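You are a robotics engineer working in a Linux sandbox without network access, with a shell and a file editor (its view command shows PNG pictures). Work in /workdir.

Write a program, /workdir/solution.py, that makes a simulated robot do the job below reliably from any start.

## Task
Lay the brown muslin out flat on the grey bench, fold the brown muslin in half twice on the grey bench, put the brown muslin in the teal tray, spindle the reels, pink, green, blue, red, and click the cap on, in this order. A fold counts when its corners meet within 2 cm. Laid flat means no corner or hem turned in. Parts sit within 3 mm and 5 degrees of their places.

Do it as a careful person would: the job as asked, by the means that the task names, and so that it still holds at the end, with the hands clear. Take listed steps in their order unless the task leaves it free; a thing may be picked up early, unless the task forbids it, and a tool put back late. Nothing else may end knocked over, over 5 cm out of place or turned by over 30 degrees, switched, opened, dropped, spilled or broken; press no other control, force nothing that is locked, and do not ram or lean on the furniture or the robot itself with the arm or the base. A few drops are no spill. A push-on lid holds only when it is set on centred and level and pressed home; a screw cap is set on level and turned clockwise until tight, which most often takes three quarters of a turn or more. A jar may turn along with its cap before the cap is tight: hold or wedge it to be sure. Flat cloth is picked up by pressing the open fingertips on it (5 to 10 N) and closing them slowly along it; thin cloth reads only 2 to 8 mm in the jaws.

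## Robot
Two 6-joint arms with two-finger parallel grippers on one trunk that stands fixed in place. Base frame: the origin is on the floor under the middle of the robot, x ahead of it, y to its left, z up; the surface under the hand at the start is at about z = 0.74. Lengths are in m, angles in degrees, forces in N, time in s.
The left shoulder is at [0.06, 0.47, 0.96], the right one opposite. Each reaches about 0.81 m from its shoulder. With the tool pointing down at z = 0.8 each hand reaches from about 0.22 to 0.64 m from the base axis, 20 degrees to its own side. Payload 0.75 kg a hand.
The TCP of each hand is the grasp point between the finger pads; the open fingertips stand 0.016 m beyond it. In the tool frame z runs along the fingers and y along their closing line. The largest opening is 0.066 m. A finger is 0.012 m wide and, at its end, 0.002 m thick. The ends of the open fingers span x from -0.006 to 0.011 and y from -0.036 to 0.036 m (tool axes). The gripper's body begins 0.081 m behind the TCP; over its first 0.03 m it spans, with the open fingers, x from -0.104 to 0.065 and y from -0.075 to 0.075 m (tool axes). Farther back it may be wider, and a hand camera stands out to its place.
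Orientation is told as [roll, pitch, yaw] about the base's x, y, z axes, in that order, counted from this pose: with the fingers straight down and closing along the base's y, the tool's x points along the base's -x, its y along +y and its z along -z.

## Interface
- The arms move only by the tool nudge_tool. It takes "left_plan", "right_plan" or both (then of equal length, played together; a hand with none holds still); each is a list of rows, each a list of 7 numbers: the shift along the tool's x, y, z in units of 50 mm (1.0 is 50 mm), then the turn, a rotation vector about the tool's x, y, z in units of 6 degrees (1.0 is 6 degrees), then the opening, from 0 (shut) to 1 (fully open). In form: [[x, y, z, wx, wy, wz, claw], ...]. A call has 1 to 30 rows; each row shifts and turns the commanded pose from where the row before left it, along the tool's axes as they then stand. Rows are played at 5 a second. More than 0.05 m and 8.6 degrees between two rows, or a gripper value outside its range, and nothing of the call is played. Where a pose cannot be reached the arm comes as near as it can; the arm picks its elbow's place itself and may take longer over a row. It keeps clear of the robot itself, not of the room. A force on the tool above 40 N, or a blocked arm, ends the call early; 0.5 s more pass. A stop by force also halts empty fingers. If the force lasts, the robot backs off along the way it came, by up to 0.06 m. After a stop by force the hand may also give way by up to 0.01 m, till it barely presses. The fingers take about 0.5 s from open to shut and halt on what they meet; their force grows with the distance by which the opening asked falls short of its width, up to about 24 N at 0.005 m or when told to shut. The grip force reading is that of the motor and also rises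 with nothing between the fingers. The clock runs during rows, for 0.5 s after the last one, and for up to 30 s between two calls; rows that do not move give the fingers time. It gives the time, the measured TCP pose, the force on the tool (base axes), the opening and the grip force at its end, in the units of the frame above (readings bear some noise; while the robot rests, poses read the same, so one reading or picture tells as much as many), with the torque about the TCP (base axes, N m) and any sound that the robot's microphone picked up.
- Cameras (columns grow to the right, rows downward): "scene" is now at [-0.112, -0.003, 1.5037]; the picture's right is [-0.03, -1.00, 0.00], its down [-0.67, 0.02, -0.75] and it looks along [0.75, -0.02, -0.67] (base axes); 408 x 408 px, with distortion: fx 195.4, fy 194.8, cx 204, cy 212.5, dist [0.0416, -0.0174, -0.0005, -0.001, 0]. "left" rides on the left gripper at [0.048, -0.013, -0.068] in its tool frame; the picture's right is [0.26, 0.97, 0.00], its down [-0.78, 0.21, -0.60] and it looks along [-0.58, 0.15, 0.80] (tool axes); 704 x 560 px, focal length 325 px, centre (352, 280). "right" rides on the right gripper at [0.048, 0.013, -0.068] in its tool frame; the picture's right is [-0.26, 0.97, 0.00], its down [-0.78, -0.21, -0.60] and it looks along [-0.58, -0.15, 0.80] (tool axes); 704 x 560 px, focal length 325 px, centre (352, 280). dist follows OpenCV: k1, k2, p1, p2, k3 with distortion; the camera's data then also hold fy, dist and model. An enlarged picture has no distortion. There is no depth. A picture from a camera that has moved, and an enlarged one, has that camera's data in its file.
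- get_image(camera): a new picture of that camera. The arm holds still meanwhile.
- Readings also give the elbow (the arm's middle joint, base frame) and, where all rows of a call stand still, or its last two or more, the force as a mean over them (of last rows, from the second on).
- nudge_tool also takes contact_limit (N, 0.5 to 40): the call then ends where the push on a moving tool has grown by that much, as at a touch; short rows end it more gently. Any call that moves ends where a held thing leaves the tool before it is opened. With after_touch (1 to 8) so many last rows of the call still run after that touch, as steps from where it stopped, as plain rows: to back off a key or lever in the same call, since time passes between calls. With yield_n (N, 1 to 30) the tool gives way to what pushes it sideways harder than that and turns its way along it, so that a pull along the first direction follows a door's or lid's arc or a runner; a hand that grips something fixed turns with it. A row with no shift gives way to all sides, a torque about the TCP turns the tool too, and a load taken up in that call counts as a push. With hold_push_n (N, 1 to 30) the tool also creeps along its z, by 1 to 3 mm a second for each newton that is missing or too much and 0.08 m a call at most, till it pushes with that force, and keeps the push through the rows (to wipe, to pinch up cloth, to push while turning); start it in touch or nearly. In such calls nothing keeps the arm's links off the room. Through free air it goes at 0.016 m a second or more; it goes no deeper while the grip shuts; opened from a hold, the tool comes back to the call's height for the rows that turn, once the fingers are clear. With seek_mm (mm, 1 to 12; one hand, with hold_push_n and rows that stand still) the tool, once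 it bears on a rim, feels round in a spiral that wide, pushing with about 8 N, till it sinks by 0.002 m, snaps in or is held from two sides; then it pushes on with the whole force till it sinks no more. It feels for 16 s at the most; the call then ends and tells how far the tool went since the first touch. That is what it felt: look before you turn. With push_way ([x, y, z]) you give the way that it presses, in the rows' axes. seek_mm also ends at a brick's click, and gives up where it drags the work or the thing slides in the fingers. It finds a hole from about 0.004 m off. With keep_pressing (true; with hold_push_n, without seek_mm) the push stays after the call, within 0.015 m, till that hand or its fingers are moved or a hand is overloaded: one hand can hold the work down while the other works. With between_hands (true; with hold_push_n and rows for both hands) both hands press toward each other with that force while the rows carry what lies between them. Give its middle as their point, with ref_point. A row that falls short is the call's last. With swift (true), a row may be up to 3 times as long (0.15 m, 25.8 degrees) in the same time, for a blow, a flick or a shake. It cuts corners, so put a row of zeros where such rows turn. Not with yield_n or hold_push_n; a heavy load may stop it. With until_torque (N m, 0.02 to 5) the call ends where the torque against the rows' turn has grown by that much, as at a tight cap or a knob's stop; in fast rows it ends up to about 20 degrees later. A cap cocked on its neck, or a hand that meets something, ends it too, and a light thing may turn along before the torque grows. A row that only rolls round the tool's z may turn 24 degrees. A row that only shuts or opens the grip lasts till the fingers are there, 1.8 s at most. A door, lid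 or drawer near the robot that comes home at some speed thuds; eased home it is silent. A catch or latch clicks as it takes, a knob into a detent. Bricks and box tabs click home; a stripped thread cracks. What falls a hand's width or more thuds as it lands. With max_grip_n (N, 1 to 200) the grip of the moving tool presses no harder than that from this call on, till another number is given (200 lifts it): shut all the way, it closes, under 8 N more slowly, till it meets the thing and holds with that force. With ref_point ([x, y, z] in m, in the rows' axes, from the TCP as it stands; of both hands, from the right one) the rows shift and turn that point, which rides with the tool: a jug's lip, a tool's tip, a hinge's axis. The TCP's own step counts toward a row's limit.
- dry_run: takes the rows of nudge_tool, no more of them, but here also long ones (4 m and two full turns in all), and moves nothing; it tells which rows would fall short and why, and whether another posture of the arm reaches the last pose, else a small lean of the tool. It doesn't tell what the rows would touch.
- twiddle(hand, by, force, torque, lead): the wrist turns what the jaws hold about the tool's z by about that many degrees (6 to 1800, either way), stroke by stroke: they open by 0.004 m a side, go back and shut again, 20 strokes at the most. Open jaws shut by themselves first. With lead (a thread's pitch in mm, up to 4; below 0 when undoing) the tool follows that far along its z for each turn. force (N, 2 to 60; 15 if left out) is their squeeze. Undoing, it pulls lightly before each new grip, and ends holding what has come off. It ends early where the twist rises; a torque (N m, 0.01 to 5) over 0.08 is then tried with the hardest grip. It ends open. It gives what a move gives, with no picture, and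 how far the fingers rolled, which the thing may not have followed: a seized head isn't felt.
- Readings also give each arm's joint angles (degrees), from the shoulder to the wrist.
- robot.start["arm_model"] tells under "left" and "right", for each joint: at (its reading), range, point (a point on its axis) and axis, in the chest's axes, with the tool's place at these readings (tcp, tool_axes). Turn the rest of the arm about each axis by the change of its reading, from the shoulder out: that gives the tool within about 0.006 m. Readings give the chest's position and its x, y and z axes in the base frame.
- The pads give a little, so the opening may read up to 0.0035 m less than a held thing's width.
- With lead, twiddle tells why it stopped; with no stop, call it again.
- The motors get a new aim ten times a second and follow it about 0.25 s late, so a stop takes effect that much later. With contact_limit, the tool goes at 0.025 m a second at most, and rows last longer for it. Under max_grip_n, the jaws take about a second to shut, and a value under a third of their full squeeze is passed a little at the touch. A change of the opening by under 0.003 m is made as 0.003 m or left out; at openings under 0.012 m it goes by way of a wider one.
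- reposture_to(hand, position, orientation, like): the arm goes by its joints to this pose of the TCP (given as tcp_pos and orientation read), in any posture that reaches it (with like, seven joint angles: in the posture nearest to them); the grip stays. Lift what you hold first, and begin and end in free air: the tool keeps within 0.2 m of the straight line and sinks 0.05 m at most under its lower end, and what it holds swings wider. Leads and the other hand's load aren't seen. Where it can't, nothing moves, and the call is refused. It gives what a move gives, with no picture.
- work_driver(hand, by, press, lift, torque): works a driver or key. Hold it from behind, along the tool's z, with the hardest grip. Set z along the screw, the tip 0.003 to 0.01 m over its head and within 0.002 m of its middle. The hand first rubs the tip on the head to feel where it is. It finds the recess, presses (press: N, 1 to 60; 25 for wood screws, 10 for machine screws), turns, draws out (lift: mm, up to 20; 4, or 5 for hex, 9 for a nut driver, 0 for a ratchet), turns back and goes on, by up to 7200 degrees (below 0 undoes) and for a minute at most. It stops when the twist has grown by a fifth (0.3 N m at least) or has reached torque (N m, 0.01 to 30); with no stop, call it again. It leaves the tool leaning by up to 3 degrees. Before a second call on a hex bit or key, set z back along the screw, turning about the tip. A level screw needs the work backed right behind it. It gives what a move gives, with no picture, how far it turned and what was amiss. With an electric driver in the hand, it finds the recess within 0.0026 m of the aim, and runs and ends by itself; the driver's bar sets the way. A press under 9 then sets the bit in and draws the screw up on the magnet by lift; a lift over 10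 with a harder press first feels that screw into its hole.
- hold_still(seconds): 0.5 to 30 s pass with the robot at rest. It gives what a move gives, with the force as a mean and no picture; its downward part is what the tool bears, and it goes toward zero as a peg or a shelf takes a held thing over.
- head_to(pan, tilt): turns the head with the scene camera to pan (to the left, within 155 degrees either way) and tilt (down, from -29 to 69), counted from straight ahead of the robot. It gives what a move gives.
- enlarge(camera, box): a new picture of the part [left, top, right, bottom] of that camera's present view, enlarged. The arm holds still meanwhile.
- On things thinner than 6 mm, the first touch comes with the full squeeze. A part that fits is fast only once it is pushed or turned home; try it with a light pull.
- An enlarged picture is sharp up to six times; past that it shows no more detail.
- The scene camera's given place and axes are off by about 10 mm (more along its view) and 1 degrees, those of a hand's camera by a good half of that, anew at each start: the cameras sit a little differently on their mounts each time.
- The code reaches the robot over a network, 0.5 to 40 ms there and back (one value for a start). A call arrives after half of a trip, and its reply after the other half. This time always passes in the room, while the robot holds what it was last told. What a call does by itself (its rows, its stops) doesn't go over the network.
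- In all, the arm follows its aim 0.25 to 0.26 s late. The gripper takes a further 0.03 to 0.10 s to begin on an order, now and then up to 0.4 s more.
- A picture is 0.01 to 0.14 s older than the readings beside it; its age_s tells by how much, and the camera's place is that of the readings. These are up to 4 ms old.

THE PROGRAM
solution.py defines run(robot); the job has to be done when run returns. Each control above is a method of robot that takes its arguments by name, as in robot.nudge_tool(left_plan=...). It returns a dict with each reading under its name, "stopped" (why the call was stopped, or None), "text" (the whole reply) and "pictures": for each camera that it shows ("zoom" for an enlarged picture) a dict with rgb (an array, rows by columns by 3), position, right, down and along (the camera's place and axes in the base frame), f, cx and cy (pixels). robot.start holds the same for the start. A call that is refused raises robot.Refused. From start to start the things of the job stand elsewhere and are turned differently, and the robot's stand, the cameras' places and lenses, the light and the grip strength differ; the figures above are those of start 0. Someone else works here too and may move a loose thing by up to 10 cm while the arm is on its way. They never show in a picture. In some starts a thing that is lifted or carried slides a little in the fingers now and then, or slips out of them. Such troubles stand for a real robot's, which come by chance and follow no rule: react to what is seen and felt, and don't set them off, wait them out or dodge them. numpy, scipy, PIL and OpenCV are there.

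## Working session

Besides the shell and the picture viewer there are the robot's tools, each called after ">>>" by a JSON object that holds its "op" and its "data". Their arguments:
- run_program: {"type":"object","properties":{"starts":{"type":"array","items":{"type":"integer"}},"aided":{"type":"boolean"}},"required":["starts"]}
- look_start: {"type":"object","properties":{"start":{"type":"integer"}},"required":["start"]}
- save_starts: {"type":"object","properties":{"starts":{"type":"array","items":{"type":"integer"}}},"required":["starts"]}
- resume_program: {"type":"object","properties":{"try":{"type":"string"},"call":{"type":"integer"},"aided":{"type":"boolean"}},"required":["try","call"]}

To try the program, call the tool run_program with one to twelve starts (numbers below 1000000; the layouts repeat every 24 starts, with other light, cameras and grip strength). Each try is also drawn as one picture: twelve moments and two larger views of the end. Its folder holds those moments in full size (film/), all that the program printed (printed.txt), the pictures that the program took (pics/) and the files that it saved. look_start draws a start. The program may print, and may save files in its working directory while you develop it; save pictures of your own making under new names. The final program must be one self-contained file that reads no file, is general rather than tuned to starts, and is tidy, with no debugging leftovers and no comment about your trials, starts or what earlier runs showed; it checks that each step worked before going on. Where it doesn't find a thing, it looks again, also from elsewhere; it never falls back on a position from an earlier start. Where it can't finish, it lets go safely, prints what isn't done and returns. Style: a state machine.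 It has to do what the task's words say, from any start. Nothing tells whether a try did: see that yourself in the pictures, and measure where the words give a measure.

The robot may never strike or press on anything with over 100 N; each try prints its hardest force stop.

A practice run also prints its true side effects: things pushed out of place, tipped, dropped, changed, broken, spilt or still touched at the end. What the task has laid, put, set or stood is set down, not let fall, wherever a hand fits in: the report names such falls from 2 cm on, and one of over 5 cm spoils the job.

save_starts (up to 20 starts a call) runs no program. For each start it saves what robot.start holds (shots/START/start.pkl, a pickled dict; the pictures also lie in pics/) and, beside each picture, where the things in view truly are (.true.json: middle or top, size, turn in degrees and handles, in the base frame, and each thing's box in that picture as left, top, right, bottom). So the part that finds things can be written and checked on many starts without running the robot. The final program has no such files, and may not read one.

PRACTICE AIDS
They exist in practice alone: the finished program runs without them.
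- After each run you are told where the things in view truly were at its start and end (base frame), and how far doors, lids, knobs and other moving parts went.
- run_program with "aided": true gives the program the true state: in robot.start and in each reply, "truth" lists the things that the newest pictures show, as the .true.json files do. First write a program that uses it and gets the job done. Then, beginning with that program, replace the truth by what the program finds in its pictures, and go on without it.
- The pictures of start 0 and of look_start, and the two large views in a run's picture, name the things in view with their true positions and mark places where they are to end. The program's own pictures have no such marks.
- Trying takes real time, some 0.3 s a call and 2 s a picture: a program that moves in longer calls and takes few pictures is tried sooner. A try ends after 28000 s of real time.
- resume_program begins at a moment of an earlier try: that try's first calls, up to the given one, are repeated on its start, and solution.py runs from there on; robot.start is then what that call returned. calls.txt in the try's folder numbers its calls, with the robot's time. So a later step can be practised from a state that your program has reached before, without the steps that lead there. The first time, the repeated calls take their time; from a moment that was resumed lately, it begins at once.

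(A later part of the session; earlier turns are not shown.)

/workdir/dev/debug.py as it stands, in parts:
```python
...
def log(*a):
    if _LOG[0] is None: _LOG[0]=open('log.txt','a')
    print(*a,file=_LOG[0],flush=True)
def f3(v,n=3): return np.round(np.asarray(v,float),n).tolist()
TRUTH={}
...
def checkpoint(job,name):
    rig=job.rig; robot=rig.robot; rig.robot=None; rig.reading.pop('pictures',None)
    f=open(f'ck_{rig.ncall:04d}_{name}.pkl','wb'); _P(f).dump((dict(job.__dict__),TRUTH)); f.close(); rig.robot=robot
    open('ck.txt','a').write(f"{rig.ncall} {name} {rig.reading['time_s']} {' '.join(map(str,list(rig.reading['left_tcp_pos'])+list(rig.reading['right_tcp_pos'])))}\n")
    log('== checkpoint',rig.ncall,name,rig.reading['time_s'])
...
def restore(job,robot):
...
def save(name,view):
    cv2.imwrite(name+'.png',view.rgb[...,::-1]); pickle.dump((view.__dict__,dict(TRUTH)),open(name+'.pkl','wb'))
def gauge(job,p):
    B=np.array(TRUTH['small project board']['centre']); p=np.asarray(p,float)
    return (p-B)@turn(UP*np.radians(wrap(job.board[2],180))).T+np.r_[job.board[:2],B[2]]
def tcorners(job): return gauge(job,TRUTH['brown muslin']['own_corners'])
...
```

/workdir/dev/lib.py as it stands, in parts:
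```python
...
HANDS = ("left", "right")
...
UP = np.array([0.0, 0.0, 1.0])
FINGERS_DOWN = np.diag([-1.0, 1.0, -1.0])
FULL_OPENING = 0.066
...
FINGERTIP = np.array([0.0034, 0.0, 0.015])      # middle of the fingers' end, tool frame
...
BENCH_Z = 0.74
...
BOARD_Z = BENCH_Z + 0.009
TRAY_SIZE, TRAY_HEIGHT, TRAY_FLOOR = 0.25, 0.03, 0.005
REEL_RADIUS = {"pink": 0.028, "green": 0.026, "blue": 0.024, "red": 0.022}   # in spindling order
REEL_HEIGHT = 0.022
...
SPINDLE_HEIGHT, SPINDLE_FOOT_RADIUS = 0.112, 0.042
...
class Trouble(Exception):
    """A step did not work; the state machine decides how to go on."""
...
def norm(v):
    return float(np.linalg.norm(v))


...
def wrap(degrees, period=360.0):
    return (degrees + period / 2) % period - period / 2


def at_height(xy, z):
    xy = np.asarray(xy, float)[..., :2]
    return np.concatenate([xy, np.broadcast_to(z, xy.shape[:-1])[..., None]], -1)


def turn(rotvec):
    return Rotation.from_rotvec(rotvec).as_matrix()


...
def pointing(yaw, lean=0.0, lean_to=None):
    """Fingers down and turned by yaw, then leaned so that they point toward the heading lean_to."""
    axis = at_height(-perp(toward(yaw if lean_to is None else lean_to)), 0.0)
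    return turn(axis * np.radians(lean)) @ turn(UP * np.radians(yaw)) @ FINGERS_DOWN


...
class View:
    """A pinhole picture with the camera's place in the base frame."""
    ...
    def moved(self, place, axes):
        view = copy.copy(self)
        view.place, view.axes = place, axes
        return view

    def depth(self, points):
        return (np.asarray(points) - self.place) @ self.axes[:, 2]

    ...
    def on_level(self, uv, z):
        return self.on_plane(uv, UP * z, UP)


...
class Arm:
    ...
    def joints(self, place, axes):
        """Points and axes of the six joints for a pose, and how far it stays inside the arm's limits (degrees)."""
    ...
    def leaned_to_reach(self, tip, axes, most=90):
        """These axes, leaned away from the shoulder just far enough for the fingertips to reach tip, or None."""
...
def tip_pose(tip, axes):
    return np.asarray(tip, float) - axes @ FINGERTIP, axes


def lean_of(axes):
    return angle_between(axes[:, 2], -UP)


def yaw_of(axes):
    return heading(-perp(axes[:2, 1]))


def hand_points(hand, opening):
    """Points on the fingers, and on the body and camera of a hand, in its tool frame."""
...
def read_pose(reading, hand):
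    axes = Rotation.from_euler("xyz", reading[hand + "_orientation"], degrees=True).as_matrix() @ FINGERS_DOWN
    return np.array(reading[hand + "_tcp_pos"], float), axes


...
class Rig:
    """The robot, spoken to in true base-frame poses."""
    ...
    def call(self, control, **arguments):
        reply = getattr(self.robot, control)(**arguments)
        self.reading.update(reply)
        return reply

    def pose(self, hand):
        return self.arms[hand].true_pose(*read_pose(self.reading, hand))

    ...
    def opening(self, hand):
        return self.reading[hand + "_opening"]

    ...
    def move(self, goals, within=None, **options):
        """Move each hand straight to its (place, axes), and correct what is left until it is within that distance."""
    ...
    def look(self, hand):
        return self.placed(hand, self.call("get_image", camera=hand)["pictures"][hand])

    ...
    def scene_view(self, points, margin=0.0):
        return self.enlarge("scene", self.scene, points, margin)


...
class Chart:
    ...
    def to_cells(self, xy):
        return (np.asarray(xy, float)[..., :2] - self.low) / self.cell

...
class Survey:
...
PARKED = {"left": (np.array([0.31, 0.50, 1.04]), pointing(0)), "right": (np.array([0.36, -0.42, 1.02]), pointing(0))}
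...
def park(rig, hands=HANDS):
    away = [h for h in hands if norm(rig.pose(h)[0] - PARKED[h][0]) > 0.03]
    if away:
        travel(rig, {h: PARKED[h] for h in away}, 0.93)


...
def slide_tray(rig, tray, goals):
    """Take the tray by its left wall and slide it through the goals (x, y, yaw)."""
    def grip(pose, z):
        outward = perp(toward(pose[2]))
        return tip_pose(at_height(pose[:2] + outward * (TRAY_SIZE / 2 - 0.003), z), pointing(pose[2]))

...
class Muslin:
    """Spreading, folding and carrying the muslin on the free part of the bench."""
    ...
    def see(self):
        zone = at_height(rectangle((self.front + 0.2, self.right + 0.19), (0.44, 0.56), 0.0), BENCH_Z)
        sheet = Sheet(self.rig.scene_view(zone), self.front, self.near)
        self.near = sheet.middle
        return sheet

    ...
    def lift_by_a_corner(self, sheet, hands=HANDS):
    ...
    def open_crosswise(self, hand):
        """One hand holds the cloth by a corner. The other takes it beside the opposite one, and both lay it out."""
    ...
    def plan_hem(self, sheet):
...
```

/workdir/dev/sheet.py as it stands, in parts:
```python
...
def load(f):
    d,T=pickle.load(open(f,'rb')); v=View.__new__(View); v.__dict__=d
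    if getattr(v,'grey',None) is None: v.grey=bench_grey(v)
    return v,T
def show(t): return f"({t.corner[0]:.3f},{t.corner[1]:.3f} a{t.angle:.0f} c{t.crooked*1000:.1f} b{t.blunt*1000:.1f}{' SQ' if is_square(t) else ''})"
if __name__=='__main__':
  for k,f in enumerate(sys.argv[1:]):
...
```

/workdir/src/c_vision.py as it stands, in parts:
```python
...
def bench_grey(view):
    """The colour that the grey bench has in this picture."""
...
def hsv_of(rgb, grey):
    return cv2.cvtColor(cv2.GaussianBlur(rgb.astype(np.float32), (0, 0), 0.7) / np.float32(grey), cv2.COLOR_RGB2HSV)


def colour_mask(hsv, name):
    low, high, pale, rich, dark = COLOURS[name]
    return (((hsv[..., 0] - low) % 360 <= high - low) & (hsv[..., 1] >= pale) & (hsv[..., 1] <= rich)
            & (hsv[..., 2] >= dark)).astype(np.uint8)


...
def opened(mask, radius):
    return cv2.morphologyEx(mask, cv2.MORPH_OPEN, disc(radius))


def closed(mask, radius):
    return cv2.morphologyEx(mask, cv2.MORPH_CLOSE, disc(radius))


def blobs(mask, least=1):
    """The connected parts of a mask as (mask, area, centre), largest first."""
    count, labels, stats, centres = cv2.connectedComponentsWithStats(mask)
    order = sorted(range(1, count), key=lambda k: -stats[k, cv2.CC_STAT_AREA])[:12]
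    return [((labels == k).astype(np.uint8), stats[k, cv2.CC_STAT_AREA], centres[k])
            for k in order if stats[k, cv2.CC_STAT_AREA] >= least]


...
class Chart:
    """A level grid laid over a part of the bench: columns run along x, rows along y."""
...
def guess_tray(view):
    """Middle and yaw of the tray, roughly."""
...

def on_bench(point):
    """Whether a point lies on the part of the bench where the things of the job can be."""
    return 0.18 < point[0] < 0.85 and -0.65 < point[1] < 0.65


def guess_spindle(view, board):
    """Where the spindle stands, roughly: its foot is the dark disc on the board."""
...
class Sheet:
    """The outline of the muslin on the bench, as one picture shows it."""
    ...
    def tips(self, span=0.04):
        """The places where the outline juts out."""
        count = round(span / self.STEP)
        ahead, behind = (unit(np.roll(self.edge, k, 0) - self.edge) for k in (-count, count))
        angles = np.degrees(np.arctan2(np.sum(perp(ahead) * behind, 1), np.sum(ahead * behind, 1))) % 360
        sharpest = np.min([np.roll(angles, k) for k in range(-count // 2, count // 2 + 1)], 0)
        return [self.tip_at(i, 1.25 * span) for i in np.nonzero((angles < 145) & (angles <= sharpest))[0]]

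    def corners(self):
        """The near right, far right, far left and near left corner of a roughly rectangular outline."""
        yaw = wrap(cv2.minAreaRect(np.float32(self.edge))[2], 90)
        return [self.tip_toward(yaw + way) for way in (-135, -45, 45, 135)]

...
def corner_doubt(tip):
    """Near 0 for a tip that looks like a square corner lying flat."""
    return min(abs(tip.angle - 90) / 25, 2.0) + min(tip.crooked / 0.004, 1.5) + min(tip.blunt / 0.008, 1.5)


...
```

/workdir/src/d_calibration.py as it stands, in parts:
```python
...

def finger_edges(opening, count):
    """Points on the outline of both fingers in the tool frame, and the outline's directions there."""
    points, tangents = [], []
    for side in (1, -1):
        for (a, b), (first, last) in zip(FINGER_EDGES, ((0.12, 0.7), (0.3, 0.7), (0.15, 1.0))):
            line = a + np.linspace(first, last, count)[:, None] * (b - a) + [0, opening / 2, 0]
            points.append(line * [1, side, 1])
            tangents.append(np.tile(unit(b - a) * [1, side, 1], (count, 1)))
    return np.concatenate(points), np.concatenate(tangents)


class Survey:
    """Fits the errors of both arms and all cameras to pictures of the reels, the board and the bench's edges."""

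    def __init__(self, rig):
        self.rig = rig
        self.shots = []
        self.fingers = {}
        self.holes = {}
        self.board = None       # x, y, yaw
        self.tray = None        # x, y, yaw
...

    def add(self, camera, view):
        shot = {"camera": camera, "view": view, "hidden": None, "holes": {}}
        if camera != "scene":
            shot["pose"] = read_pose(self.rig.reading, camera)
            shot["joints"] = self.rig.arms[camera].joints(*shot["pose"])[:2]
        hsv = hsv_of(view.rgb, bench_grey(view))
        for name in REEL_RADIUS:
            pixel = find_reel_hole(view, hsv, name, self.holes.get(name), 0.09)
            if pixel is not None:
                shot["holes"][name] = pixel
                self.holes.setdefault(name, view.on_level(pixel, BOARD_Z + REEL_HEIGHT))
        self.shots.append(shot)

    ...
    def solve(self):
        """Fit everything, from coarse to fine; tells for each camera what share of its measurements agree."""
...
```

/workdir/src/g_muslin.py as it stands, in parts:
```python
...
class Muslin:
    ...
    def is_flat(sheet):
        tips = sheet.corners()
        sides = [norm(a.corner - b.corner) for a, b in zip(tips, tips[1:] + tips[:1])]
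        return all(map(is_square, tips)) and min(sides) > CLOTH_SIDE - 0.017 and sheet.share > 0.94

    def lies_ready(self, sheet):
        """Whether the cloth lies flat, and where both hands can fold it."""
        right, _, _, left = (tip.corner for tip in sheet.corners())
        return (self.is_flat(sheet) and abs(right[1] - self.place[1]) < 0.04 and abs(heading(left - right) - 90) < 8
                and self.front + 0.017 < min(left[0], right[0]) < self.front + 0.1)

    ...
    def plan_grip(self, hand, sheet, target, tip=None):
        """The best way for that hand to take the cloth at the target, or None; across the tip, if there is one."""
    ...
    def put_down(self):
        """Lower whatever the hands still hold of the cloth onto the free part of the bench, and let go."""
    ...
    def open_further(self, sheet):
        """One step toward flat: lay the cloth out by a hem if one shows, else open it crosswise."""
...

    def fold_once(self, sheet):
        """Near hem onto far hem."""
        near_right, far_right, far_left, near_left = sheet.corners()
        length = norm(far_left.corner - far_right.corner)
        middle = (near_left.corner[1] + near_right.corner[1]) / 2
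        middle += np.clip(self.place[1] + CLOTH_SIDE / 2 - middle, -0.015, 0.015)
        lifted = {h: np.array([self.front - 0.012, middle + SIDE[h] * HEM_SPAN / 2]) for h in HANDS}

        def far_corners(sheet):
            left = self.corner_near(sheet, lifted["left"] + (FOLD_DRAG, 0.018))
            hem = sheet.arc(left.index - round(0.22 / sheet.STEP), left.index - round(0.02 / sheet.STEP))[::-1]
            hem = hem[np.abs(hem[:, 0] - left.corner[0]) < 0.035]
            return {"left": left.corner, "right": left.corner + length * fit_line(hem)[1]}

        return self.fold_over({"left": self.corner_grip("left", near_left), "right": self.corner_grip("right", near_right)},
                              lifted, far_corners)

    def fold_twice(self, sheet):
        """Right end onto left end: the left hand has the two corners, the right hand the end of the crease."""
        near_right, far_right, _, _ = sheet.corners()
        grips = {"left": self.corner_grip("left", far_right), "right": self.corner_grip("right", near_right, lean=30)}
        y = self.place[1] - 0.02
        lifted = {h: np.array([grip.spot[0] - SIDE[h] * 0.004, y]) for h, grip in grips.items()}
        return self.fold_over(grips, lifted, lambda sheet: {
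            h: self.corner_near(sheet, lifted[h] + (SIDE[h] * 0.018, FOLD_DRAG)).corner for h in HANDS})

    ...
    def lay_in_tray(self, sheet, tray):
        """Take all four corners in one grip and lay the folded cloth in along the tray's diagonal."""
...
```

View /workdir/view/a.png

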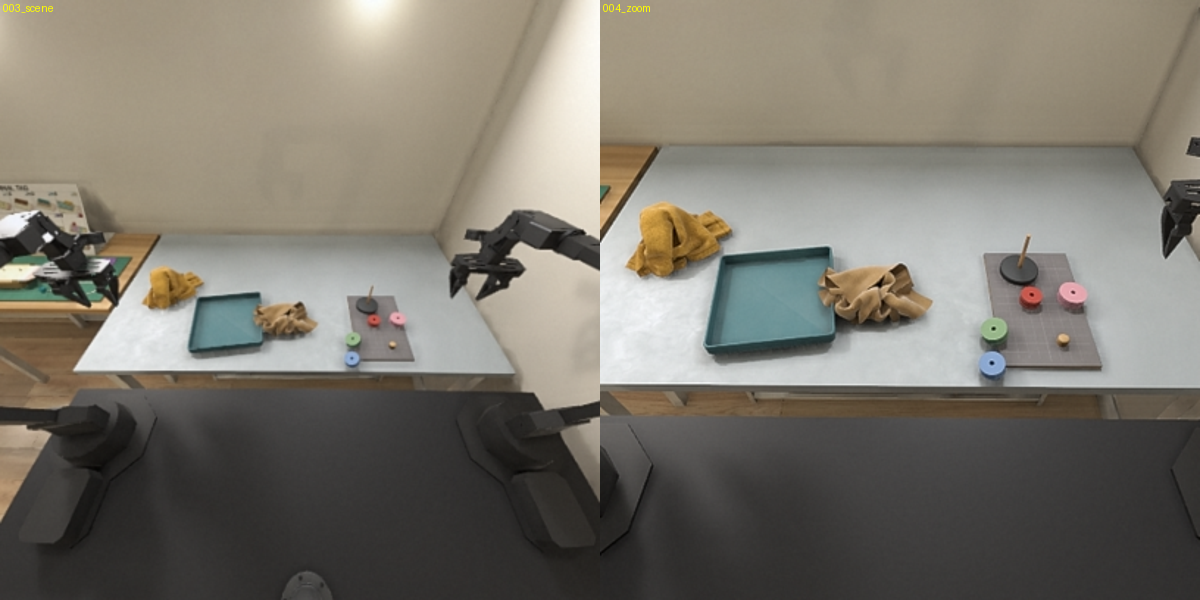

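```bash
cd /workdir && python - <<'E'
p='/workdir/src/c_vision.py'; s=open(p).read()
s=s.replace('''def on_bench(point):''','''def guess_reels(view):
    """Where the reels lie, roughly, by their colours."""
    hsv, places = hsv_of(view.rgb, bench_grey(view)), {}
    for name, radius in REEL_RADIUS.items():
        for _, area, centre in blobs(closed(opened(colour_mask(hsv, name), 1), 1), 12):
            spot = view.on_level(centre, BOARD_Z + REEL_HEIGHT / 2)
            if on_bench(spot) and 0.3 < area / (np.pi * (radius * view.focal[0] / view.depth(spot)) ** 2) < 2.6:
                places.setdefault(name, spot)
    return places


def on_bench(point):''')
open(p,'w').write(s)

p='/workdir/src/d_calibration.py'; s=open(p).read()
s=s.replace('''def finger_edges(opening, count):''','''# Where each hand looks from: the thing, the fingertips' place from it, the yaw and the lean.
SURVEY_VIEWS = {
    "right": (("reels", -0.04, -0.04, 0.2, 10, 0), ("reels", 0.03, -0.08, 0.2, 55, 5), ("reels", 0.1, -0.02, 0.2, 100, 0),
              ("reels", -0.03, 0.02, 0.16, -10, 0), ("reels", -0.07, 0.13, 0.2, -50, 5), ("reels", 0.06, 0.16, 0.17, -70, 5),
              ("reels", 0.0, 0.25, 0.2, -75, 15), ("tray", -0.08, -0.22, 0.2, 60, 15), ("reels", -0.05, 0.08, 0.27, 0, 20)),
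    "left": (("tray", -0.1, 0.15, 0.2, -45, 5), ("tray", 0.04, 0.19, 0.18, -100, 5), ("tray", -0.12, 0.0, 0.2, 5, 0),
             ("tray", -0.1, -0.15, 0.17, 45, 10), ("tray", 0.03, -0.2, 0.17, 75, 0), ("reels", 0.04, 0.24, 0.17, -100, 0),
             ("reels", -0.08, 0.17, 0.15, -55, 5), ("reels", -0.1, 0.13, 0.18, -10, 0), ("tray", -0.06, 0.03, 0.28, -30, 25))}


def finger_edges(opening, count):''')
s=s.replace('''    def add(self, camera, view):''','''    def take_pictures(self):
        """The scene camera finds the reels and the tray; then each hand looks at them from all sides."""
        rig = self.rig
        self.add("scene", rig.scene_view(at_height([[0.25, -0.55], [0.25, 0.55], [0.9, 0.0]], BENCH_Z)))
        reels = guess_reels(self.shots[0]["view"])
        if len(reels) < 3:
            raise Trouble("the reels are not in sight")
        middle = {"reels": np.mean(list(reels.values()), 0) + UP * REEL_HEIGHT / 2,
                  "tray": at_height(guess_tray(self.shots[0]["view"]), BENCH_Z + TRAY_HEIGHT)}
        self.add("scene", rig.scene_view(middle["reels"] + [0.04, 0.0, 0.0], 0.2))
        self.add("scene", rig.scene_view(middle["tray"], 0.2))
        for hand, views in SURVEY_VIEWS.items():
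            for thing, dx, dy, dz, yaw, lean in views:
                tip = middle[thing] + [dx, dy, dz - FINGERTIP[2]]
                axes = rig.arms[hand].leaned_to_reach(tip, pointing(yaw, lean))
                if axes is not None:
                    rig.move({hand: tip_pose(tip, axes)})
                    self.add(hand, rig.look(hand))
            rig.move({hand: PARKED[hand]})

    def add(self, camera, view):''')
open(p,'w').write(s)
E
cat > src/y_job.py <<'E'


# ---------------------------------------------------------------- the job

class Job:
    """The state machine. Each state does one step, checks it, and names the state that follows."""

    # State: how often it may be entered, and the state that follows trouble in it.
    STATES = {"survey": (3, "survey"), "move_tray_aside": (4, "move_tray_aside"), "spread": (24, "spread"),
              "fold_once": (8, "spread"), "fold_twice": (8, "spread"), "stow": (6, "spread"),
              "move_tray_back": (4, "move_tray_back")}

    def __init__(self, robot):
        self.rig = Rig(robot)
        self.state, self.visits = "survey", dict.fromkeys(self.STATES, 0)
        self.muslin = self.tray = self.tray_home = self.tray_aside = None

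    def step(self):
        state = self.state
        self.visits[state] += 1
        try:
            self.state = getattr(self, state)()
        except Trouble as trouble:
            log('TROUBLE', state, trouble)  #D
            self.state = self.STATES[state][1]
            self.recover()

    def recover(self):
        if self.muslin:
            self.muslin.put_down()
        park(self.rig)

    def survey(self):
        rig = self.rig
        rig.call("head_to", pan=0, tilt=48)
        rig.move(PARKED, opening={h: FULL_OPENING for h in HANDS})
        rig.scene = View(rig.call("get_image", camera="scene")["pictures"]["scene"])
        survey = Survey(rig)
        survey.take_pictures()
        agreement = survey.solve()
        log(agreement, survey.board, survey.tray, survey.bench)  #D
        rig.scene = rig.scene.moved(rig.scene.place + rig.scene_error[:3], turn(rig.scene_error[3:]) @ rig.scene.axes)
        self.board, self.holes = survey.board, survey.holes
        rig.board = survey.board  #D
        front, right = survey.bench[0], survey.board[1] + 0.17
        self.spindle = guess_spindle(survey.shots[1]["view"], survey.board)
        posts = [(*self.spindle, 0.008, BOARD_Z + SPINDLE_HEIGHT), (*self.spindle, SPINDLE_FOOT_RADIUS, BOARD_Z + 0.013)]
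        posts += [(*hole[:2], REEL_RADIUS[name] + 0.003, BOARD_Z + 0.029) for name, hole in survey.holes.items()]
        self.muslin = Muslin(rig, front, right, posts)
        self.tray_home = np.r_[survey.tray[:2], wrap(survey.tray[2], 90)]
        self.tray, self.tray_aside = self.tray_home, np.array([front + 0.135, right + 0.67, 0.0])
        return "move_tray_aside"

    def tray_route(self):
        home, aside = self.tray_home, self.tray_aside
        return [home, np.array([aside[0] + 0.005, home[1] + 0.03, home[2] / 2]), np.array([aside[0], home[1] + 0.08, 0.0]), aside]

    def move_tray_aside(self):
        slide_tray(self.rig, self.tray, self.tray_route()[1:])
        park(self.rig)
        self.tray = self.tray_aside
        return "spread"

    def spread(self):
        sheet = self.muslin.see()
        if self.muslin.lies_ready(sheet):
            return "fold_once"
        self.muslin.open_further(sheet)
        return "spread"

    def fold_once(self):
        self.muslin.fold_once(self.muslin.see())
        return "fold_twice"

    def fold_twice(self):
        self.muslin.fold_twice(self.muslin.see())
        return "stow"

    def stow(self):
        self.muslin.lay_in_tray(self.muslin.see(), self.tray)
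        save('tray1', self.rig.scene_view(at_height(self.tray[:2], BENCH_Z), 0.18)); log('in tray', f3(tcorners(self.rig)))  #D
        return "move_tray_back"

    def move_tray_back(self):
        slide_tray(self.rig, self.tray, self.tray_route()[-2::-1])
        park(self.rig)
        save('tray2', self.rig.scene_view(at_height(self.tray_home[:2], BENCH_Z), 0.18)); log('home', f3(tcorners(self.rig)))  #D
        return "done"
E
cat > dev/run0.py <<'E'
def run(robot):
    job=Job.__new__(Job)
    if not restore(job,robot): job.__init__(robot)
    t0=job.rig.reading['time_s']
    while job.state!='done' and not STOP(job,job.rig.reading['time_s']-t0):
        try: job.step()
        except Exception: log(traceback.format_exc()); return
        checkpoint(job,job.state)
E
python - <<'E'
p='/workdir/dev/debug.py'; s=open(p).read()
s=s.replace('''def gauge(job,p):''','''def gauge(job,p):
    job=getattr(job,'rig',job)''')
s+='''
def snap(rig,sh):
    name=f's{rig.ncall:03d}'; save(name,sh.view)
    m=TRUTH.get('brown muslin')
    log(name,'share',f3(sh.share,2),*[f"({t.corner[0]:.3f},{t.corner[1]:.3f} a{t.angle:.0f} c{t.crooked*1000:.1f} b{t.blunt*1000:.1f})" for t in sh.corners()])
    if m: log('     true',f3(tcorners(rig)),'open',m['lies_open'],'top',m['top_z'])
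'''
open(p,'w').write(s)
E
cat > build.py <<'E'
import glob,sys
code=''.join(open(f).read() for f in sorted(glob.glob('/workdir/src/[a-y]_*.py')))
clean=''.join(l for l in code.splitlines(True) if not l.rstrip().endswith('#D'))
open('/workdir/dev/lib.py','w').write(clean)
if len(sys.argv)>1:
    code+='\n\n'+open('/workdir/dev/debug.py').read()+'\n\n'+open('/workdir/dev/run0.py').read()+''.join(open(f).read() for f in sys.argv[1:])
else:
    code=clean+open('/workdir/src/z_run.py').read()
open('/workdir/solution.py','w').write(code)
E
touch src/z_run.py
echo "def STOP(job,t): return t>420" > dev/t6.py; python build.py dev/t6.py; python -m pyflakes solution.py 2>/dev/null | head; python - <<'E'
import sys; sys.path.insert(0,'/workdir/dev')
from sheet import *
import time
st=pickle.load(open('/workdir/shots/14/start.pkl','rb'))
class R: start=st
rig=Rig(R)
for f in ['runs/014_start14/s136.pkl','runs/014_start0/s127.pkl','runs/014_start0/s160.pkl','runs/014_start14/s093.pkl','runs/014_start0/s094.pkl']+[f'runs/014_start{s}/s046.pkl' for s in (0,1,4,9,14)]:
    v,T=load('/workdir/'+f); front=T['small project board']['centre'][0]-0.19
    m=Muslin(rig,front,T['small project board']['centre'][1]+0.17,[])
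    sh=Sheet(v,Chart((front-0.002,-0.45),(0.95,0.7),0.0015),np.array([0.45,0.05]),0.004)
    t=time.time(); p=m.plan_hem(sh)
    print(f,m.is_flat(sh),m.lies_ready(sh),p and [(h,np.round(g.spot,3),round(yaw_of(g.axes)),round(lean_of(g.axes)),g.straddles) for h,g in p[1].items()],round(time.time()-t,2))
    if sh.share<0.3:
        t=time.time()
        c=[(grip.cost / 3 + corner_doubt(tip) / 2 - 25 * norm(tip.point - sh.middle), hand, grip) for tip in sh.tips() for hand in HANDS for grip in [m.plan_grip(hand, sh, tip.point, tip)] if grip]
        for k,h,g in sorted(c,key=lambda c:c[0])[:3]: print('     ',round(k,1),h,np.round(g.spot,3),round(yaw_of(g.axes)),round(lean_of(g.axes)),g.straddles)
        print('     ',round(time.time()-t,2),T['brown muslin']['own_corners'][1::2])
E
```

```text
runs/014_start14/s136.pkl True False [('right', array([ 0.309, -0.078]), 48, 0, True), ('left', array([0.304, 0.239]), -42, 0, True)] 0.31
runs/014_start0/s127.pkl False False [('right', array([ 0.312, -0.099]), 46, 0, True), ('left', array([0.294, 0.203]), -19, 0, True)] 0.31
runs/014_start0/s160.pkl False False [('right', array([ 0.365, -0.103]), 42, 0, True), ('left', array([0.372, 0.2  ]), -41, 0, True)] 0.33
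runs/014_start14/s093.pkl False False [('right', array([0.345, 0.124]), 36, 27, True), ('left', array([0.538, 0.37 ]), -70, 0, True)] 0.18
runs/014_start0/s094.pkl False False [('right', array([0.448, 0.027]), 32, 15, True), ('left', array([0.484, 0.32 ]), -38, 0, True)] 0.06
runs/014_start0/s046.pkl False False None 0.0
      -2.3 left [0.538 0.065] -59 12 True
      -1.4 right [ 0.486 -0.116] 51 0 True
      -0.7 right [ 0.566 -0.12 ] 83 12 True
      0.81 [[0.537, -0.135, 0.744], [0.536, 0.086, 0.741]]
runs/014_start1/s046.pkl False False None 0.0
      -2.2 right [ 0.486 -0.087] 101 0 True
      -1.7 left [0.443 0.115] -62 0 True
      -0.8 left [0.521 0.105] -128 0 True
      0.68 [[0.496, -0.1, 0.745], [0.447, 0.132, 0.742]]
runs/014_start4/s046.pkl False False None 0.0
      -2.4 right [ 0.488 -0.141] 76 0 True
      -2.2 left [0.573 0.067] -76 27 True
      -1.0 right [ 0.467 -0.099] -18 0 True
      0.7 [[0.483, -0.151, 0.745], [0.584, 0.088, 0.741]]
runs/014_start9/s046.pkl False False None 0.0
      -1.9 right [0.474 0.002] 49 12 True
      -1.2 left [ 0.485 -0.004] -99 27 True
      -1.2 left [0.454 0.103] -45 0 True
      0.63 [[0.532, -0.008, 0.751], [0.506, 0.221, 0.746]]
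runs/014_start14/s046.pkl False False None 0.0
      -2.4 left [0.495 0.191] -62 0 True
      -1.2 right [ 0.521 -0.015] 56 18 True
      -0.5 left [ 0.557 -0.01 ] -45 33 False
      0.88 [[0.557, -0.037, 0.756], [0.489, 0.205, 0.746]]
```

```bash
cd /workdir && cat > dev/fake.py <<'E'
import sys; sys.path.insert(0,'/workdir/dev')
from sheet import *
import lib
class Fake:
    def __init__(s,n):
        s.start=pickle.load(open(f'/workdir/shots/{n}/start.pkl','rb')); s.pose={h:read_pose(s.start,h) for h in HANDS}; s.w={h:0.066 for h in HANDS}; s.t=0; s.trace=[]; s.thick=0.002
    def nudge_tool(s,left_plan=None,right_plan=None,**k):
        plans={h:p for h,p in (('left',left_plan),('right',right_plan)) if p}
        for i in range(len(next(iter(plans.values())))):
            for h,p in plans.items():
                r=np.array(p[i]); a,R=s.pose[h]
                assert norm(r[:3])<=1.0 and norm(r[3:6])*6<=8.6,(h,r)
                s.pose[h]=(a+R@r[:3]*0.05,R@turn(np.radians(r[3:6]*6))); s.w[h]=max(r[6]*0.066,s.thick)
            s.t+=0.2; s.trace.append(dict(s.pose))
        s.t+=0.5; out={'stopped':None,'time_s':s.t}
        for h in HANDS:
            out[h+'_tcp_pos']=s.pose[h][0]; out[h+'_orientation']=Rotation.from_matrix(s.pose[h][1]@FINGERS_DOWN.T).as_euler('xyz',degrees=True); out[h+'_opening']=s.w[h]
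        return out
def report(name,rig):
    f=rig.robot; tr=f.trace; f.trace=[]
    sp={h:min((rig.arms[h].joints(*p[h])[2],i) for i,p in enumerate(tr)) for h in HANDS}
    def gap(p):
        a,b=[p[h][0]+np.r_[hand_points(h,0.03)]@p[h][1].T for h in HANDS]; return np.linalg.norm(a[:,None]-b[None],axis=-1).min()
    g=min((gap(p),i) for i,p in enumerate(tr))
    print(name,'t',round(f.t),'rows',len(tr),'spare',{h:(round(float(v[0]),1),np.round(tr[v[1]][h][0],2).tolist()) for h,v in sp.items()},'maxlean',[round(max(lean_of(p[h][1]) for p in tr)) for h in HANDS],'gap',round(g[0],3),g[1]); f.t=0
def fakesheet(corners,front):
    class V: grey=np.array([180,180,180.]); 
    ch=Chart((front-0.002,-0.45),(0.95,0.7),0.0015); im=np.full(ch.shape+(3,),180,np.uint8)
    cv2.fillPoly(im,[np.round(ch.to_cells(np.array(corners))).astype(np.int32)],(170,130,80)); V.rgb=im; ch.draw=lambda v,i,z:i
    return Sheet(V,ch,np.array([0.45,0.1]),0.004)
def rect(x0,x1,y0,y1,front): return fakesheet([(x0,y0),(x1,y0),(x1,y1),(x0,y1)],front)
if __name__=='__main__':
  for front,right in ((0.28,-0.1),(0.23,-0.05)):
    rig=Rig(Fake(14)); rig.move(PARKED); rig.robot.trace=[]
    m=Muslin(rig,front,right,[]); m.aim=lambda h,g,b,e:g; x,y=m.place
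    def go(name,fn,*sheets):
        q=list(sheets); m.see=lambda:q.pop(0) if len(q)>1 else q[0]
        try: fn()
        except Trouble as e: print('TROUBLE',name,e); m.put_down(); park(rig)
        report(name,rig)
    heap=fakesheet([(0.47,0.0),(0.53,-0.1),(0.6,0.0),(0.53,0.1)],front)
    go('crossR',lambda:m.open_crosswise(m.lift_by_a_corner(fakesheet([(0.47,-0.05),(0.45,-0.14),(0.55,-0.07),(0.6,0.0),(0.53,0.02)],front))),fakesheet([(front+0.2,right),(front+0.22,0.1),(front+0.08,0.2),(front+0.07,0.05)],front))
    go('crossL',lambda:m.open_crosswise(m.lift_by_a_corner(fakesheet([(0.47,0.15),(0.53,0.1),(0.6,0.15),(0.53,0.25)],front))),fakesheet([(front+0.2,0.3),(front+0.22,0.1),(front+0.1,right+0.07),(front+0.07,0.15)],front))
    tri=fakesheet([(front+0.045,right+0.235),(front+0.3,right+0.01),(front+0.3,right+0.45),(front+0.26,right+0.485)],front)
    go('rough',lambda:m.open_further(tri),tri)
    flat=rect(x,x+0.352,y-0.02,y+0.332,front)
    go('fine',lambda:m.open_further(flat),rect(x,x+0.352,y,y+0.352,front))
    for dy in (0,-0.03,0.03):
        y=m.place[1]+dy
        go('fold1',lambda:m.fold_once(rect(x,x+0.352,y,y+0.352,front)),rect(x,front+0.2,y,y+0.352,front))
        go('fold2',lambda:m.fold_twice(rect(front+0.035,front+0.205,y,y+0.352,front)),rect(front+0.035,front+0.205,m.place[1],m.place[1]+0.195,front))
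    y=m.place[1]
    go('stow',lambda:m.lay_in_tray(rect(front+0.035,front+0.205,y+0.025,y+0.195,front),np.array([front+0.135,right+0.67,0])),flat)
E
export OMP_NUM_THREADS=1; time python dev/fake.py
```

```text
crossR t 54 rows 169 spare {'left': (6.5, [0.3, 0.35, 1.01]), 'right': (1.7, [0.41, 0.06, 1.22])} maxlean [1, 84] gap 0.01 111
crossL t 51 rows 178 spare {'left': (0.9, [0.39, 0.01, 1.18]), 'right': (1.7, [0.38, 0.03, 0.75])} maxlean [48, 20] gap 0.07 125
rough t 36 rows 131 spare {'left': (0.6, [0.64, 0.27, 0.82]), 'right': (0.7, [0.62, -0.04, 0.79])} maxlean [14, 42] gap 0.067 81
fine t 33 rows 118 spare {'left': (0.4, [0.6, 0.29, 1.04]), 'right': (0.4, [0.51, -0.02, 0.97])} maxlean [42, 78] gap 0.052 55
fold1 t 27 rows 95 spare {'left': (7.9, [0.31, 0.5, 1.04]), 'right': (3.0, [0.42, -0.02, 0.94])} maxlean [0, 3] gap 0.058 60
fold2 t 29 rows 103 spare {'left': (1.7, [0.47, -0.03, 0.9]), 'right': (3.3, [0.32, -0.03, 0.76])} maxlean [30, 30] gap 0.003 42
fold1 t 27 rows 96 spare {'left': (7.8, [0.32, 0.41, 0.98]), 'right': (8.1, [0.42, -0.05, 0.93])} maxlean [0, 1] gap 0.058 61
fold2 t 29 rows 106 spare {'left': (3.7, [0.47, -0.05, 0.75]), 'right': (-0.2, [0.32, -0.06, 0.76])} maxlean [30, 30] gap 0.001 44
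fold1 t 28 rows 98 spare {'left': (7.5, [0.27, 0.31, 0.95]), 'right': (2.5, [0.42, 0.01, 0.93])} maxlean [0, 8] gap 0.058 62
fold2 t 29 rows 107 spare {'left': (1.7, [0.47, -0.03, 0.9]), 'right': (7.0, [0.32, -0.0, 0.76])} maxlean [30, 30] gap 0.001 56
stow t 27 rows 99 spare {'left': (3.1, [0.4, 0.07, 1.05]), 'right': (9.0, [0.36, -0.42, 1.02])} maxlean [3, 0] gap 0.322 47
crossR t 51 rows 172 spare {'left': (1.0, [0.34, 0.05, 1.18]), 'right': (0.1, [0.31, -0.01, 1.05])} maxlean [36, 20] gap 0.124 121
crossL t 51 rows 182 spare {'left': (1.0, [0.34, 0.05, 1.18]), 'right': (0.3, [0.52, -0.03, 0.77])} maxlean [36, 20] gap 0.077 128
rough t 36 rows 132 spare {'left': (2.4, [0.23, 0.28, 1.07]), 'right': (0.7, [0.46, -0.03, 0.91])} maxlean [1, 36] gap 0.077 82
fine t 33 rows 118 spare {'left': (0.0, [0.65, 0.3, 1.11]), 'right': (1.7, [0.65, -0.02, 1.1])} maxlean [33, 69] gap 0.052 54
fold1 t 27 rows 95 spare {'left': (2.1, [0.22, 0.3, 0.96]), 'right': (6.8, [0.37, -0.01, 0.94])} maxlean [0, 1] gap 0.058 60
fold2 t 29 rows 103 spare {'left': (1.5, [0.42, -0.02, 0.75]), 'right': (5.3, [0.27, -0.02, 0.76])} maxlean [21, 30] gap 0.001 64
fold1 t 27 rows 94 spare {'left': (3.6, [0.22, 0.29, 0.96]), 'right': (9.0, [0.36, -0.4, 1.01])} maxlean [0, 1] gap 0.058 59
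fold2 t 29 rows 103 spare {'left': (3.6, [0.42, -0.05, 0.88]), 'right': (2.4, [0.27, -0.05, 0.76])} maxlean [21, 30] gap 0.002 42
fold1 t 27 rows 97 spare {'left': (0.8, [0.22, 0.32, 0.96]), 'right': (1.4, [0.37, 0.02, 0.93])} maxlean [0, 3] gap 0.058 61
fold2 t 28 rows 102 spare {'left': (0.1, [0.42, -0.05, 0.96]), 'right': (8.7, [0.27, 0.01, 0.76])} maxlean [18, 30] gap 0.001 62
stow t 27 rows 100 spare {'left': (5.0, [0.28, 0.54, 1.06]), 'right': (9.0, [0.36, -0.42, 1.02])} maxlean [1, 0] gap 0.329 46
real	0m28.212s
user	0m24.586s
sys	0m3.616s
```

```bash
cd /workdir && ls runs/024_start14/film runs/024_start14/pics | head -70 | tr '\n' ' '; ./m 3 520 runs/024_start14/f1_b.png runs/024_start14/f1_d.png runs/014_start14/b131.png $(ls runs/024_start14/film/*.png | tail -3)
```

```text
runs/024_start14/film: 00_223s.png 01_238s.png 02_238s.png 03_254s.png 04_268s.png 05_268s.png 06_284s.png 07_284s.png 08_300s.png 09_315s.png 10_315s.png 11_323s.png  runs/024_start14/pics: 166_zoom.json 166_zoom.png 167_zoom.json 167_zoom.png 172_left.json 172_left.png 174_left.json 174_left.png 177_left.json 177_left.png 178_zoom.json 178_zoom.png 185_right.json 185_right.png 187_right.json 187_right.png 190_right.json 190_right.png 192_zoom.json 192_zoom.png 193_left.json 193_left.png 194_right.json 194_right.png 197_zoom.json 197_zoom.png 198_left.json 198_left.png 199_right.json 199_right.png 202_left.json 202_left.png 203_right.json 203_right.png 205_zoom.json 205_zoom.png 206_zoom.json 206_zoom.png 207_zoom.json 207_zoom.png 214_left.json 214_left.png 216_left.json 216_left.png 219_left.json 219_left.png 220_zoom.json 220_zoom.png 230_right.json 230_right.png 232_right.json 232_right.png 235_right.json 235_right.png 236_zoom.json 
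```

View /workdir/view/a.png

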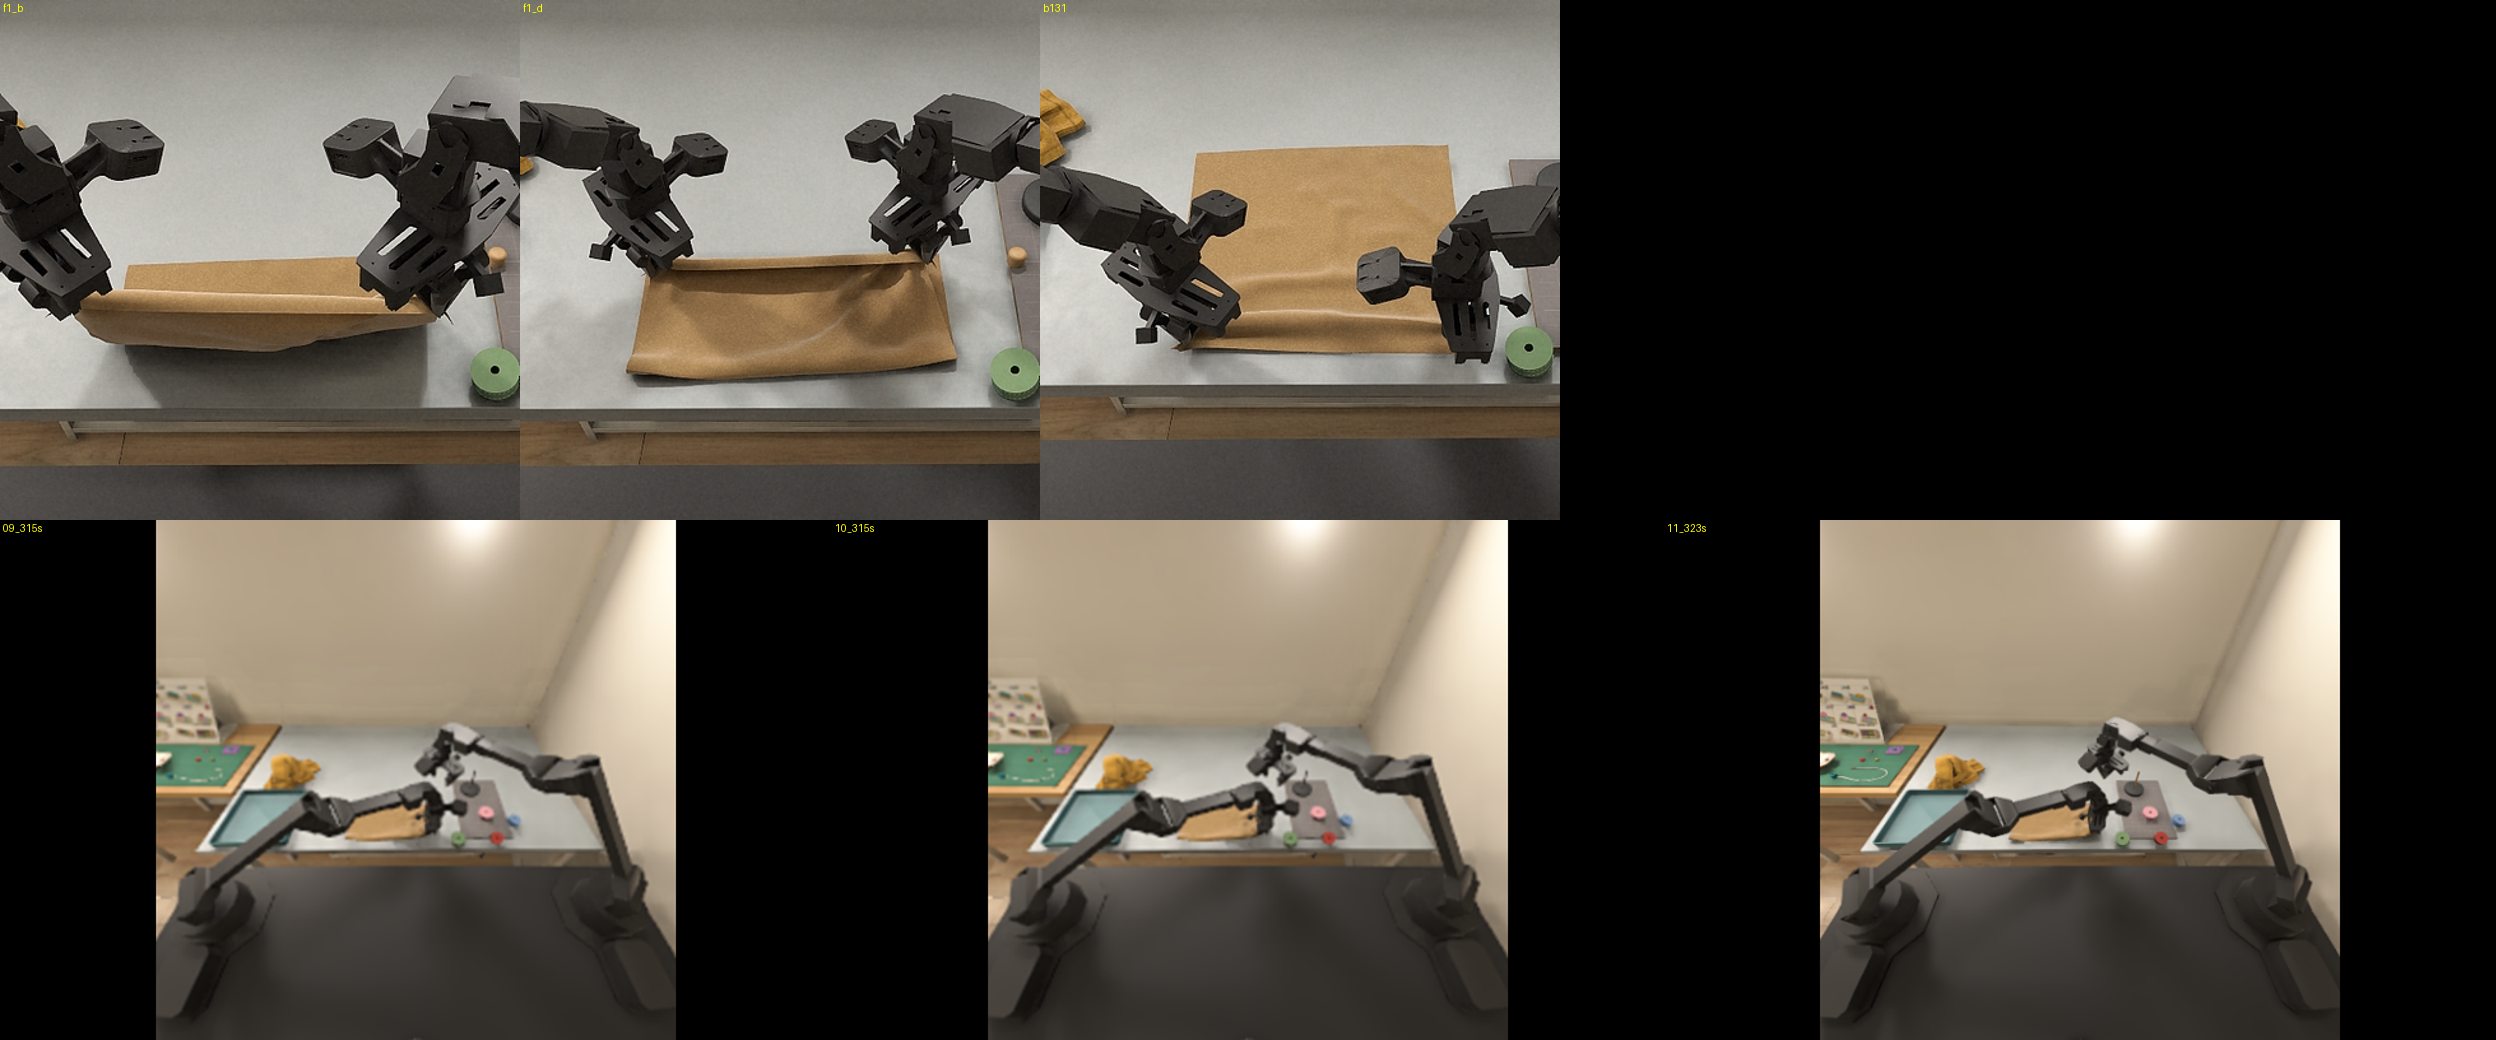

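```bash
cd /workdir && cat > dev/t6.py <<'E'
def STOP(job,t): return t>260
_restore=restore
def restore(job,robot):
    name=_restore(job,robot)
    if name=='end':
        rig=job.rig; rig.grey={'left':np.array([171,184,181.]),'right':np.array([179,181,174.])}; rig.board=job.board
        rig.grey['scene']=bench_grey(rig.scene)
        job.muslin=Muslin(rig,job.front,job.yr,job.m.posts); job.state='spread'; job.visits=dict.fromkeys(Job.STATES,0)
        job.tray_home=np.r_[job.tray[:2],wrap(job.tray[2],90)]; job.tray=job.tray_aside=np.array([job.front+0.135,job.yr+0.67,0]); del job.m
    return name
E
python build.py dev/t6.py
```

```text
(no output)
```

>>> {"op": "resume_program", "data": {"try": "014_start14", "call": 136, "aided": true}}

```text
start 14: the program ran to its end; ended at 525 s after 181 calls; force stops 0; side effects: ck tray was pushed out of place; picture: runs/025_start14/film.png
truly, at the start (base frame, m): brown muslin middle [0.536, 0.073, 0.763], its own corners [[0.502, 0.062, 0.741], [0.557, -0.037, 0.756], [0.5, 0.121, 0.789], [0.489, 0.205, 0.746]], 18% lying open; grey bench top [0.68, 0.035, 0.74], turned -90.0 degrees; tray top [0.434, 0.324, 0.745], turned -90.0 degrees; pink lace reel middle [0.422, -0.282, 0.76], turned -176.0 degrees; green lace reel middle [0.311, -0.159, 0.756], turned -144.0 degrees; blue lace reel middle [0.392, -0.385, 0.756], turned -86.0 degrees; red lace reel middle [0.314, -0.298, 0.758], turned -81.0 degrees; wooden end cap middle [0.47, -0.183, 0.757], turned -60.0 degrees; small project board middle [0.47, -0.27, 0.744], turned -90.0 degrees; reel spindle middle [0.56, -0.245, 0.805], turned -90.0 degrees; teal tray middle [0.434, 0.324, 0.755], turned -90.0 degrees
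truly, at the end (base frame, m): brown muslin middle [0.503, 0.121, 0.742], its own corners [[0.662, -0.064, 0.762], [0.334, -0.018, 0.743], [0.338, 0.306, 0.743], [0.684, 0.287, 0.753]], 97% lying open; grey bench top [0.68, 0.035, 0.74], turned -90.0 degrees; tray top [0.418, 0.573, 0.745], turned -89.0 degrees; pink lace reel middle [0.422, -0.282, 0.76], turned -176.0 degrees; green lace reel middle [0.311, -0.159, 0.756], turned -144.0 degrees; blue lace reel middle [0.392, -0.385, 0.756], turned -86.0 degrees; red lace reel middle [0.314, -0.298, 0.758], turned -81.0 degrees; wooden end cap middle [0.47, -0.183, 0.757], turned -60.0 degrees; teal tray middle [0.418, 0.573, 0.755], turned -89.0 degrees; small project board middle [0.47, -0.27, 0.744], turned -90.0 degrees; reel spindle middle [0.56, -0.245, 0.805], turned -90.0 degrees; yellow t-shirt middle [0.643, 0.549, 0.772], its own corners (two of the hem, then the upper outer ends) [[0.564, 0.545, 0.741], [0.636, 0.553, 0.741], [0.692, 0.451, 0.741], [0.588, 0.626, 0.741]], the middle of its top edge [0.727, 0.527, 0.745], 20% lying open
```

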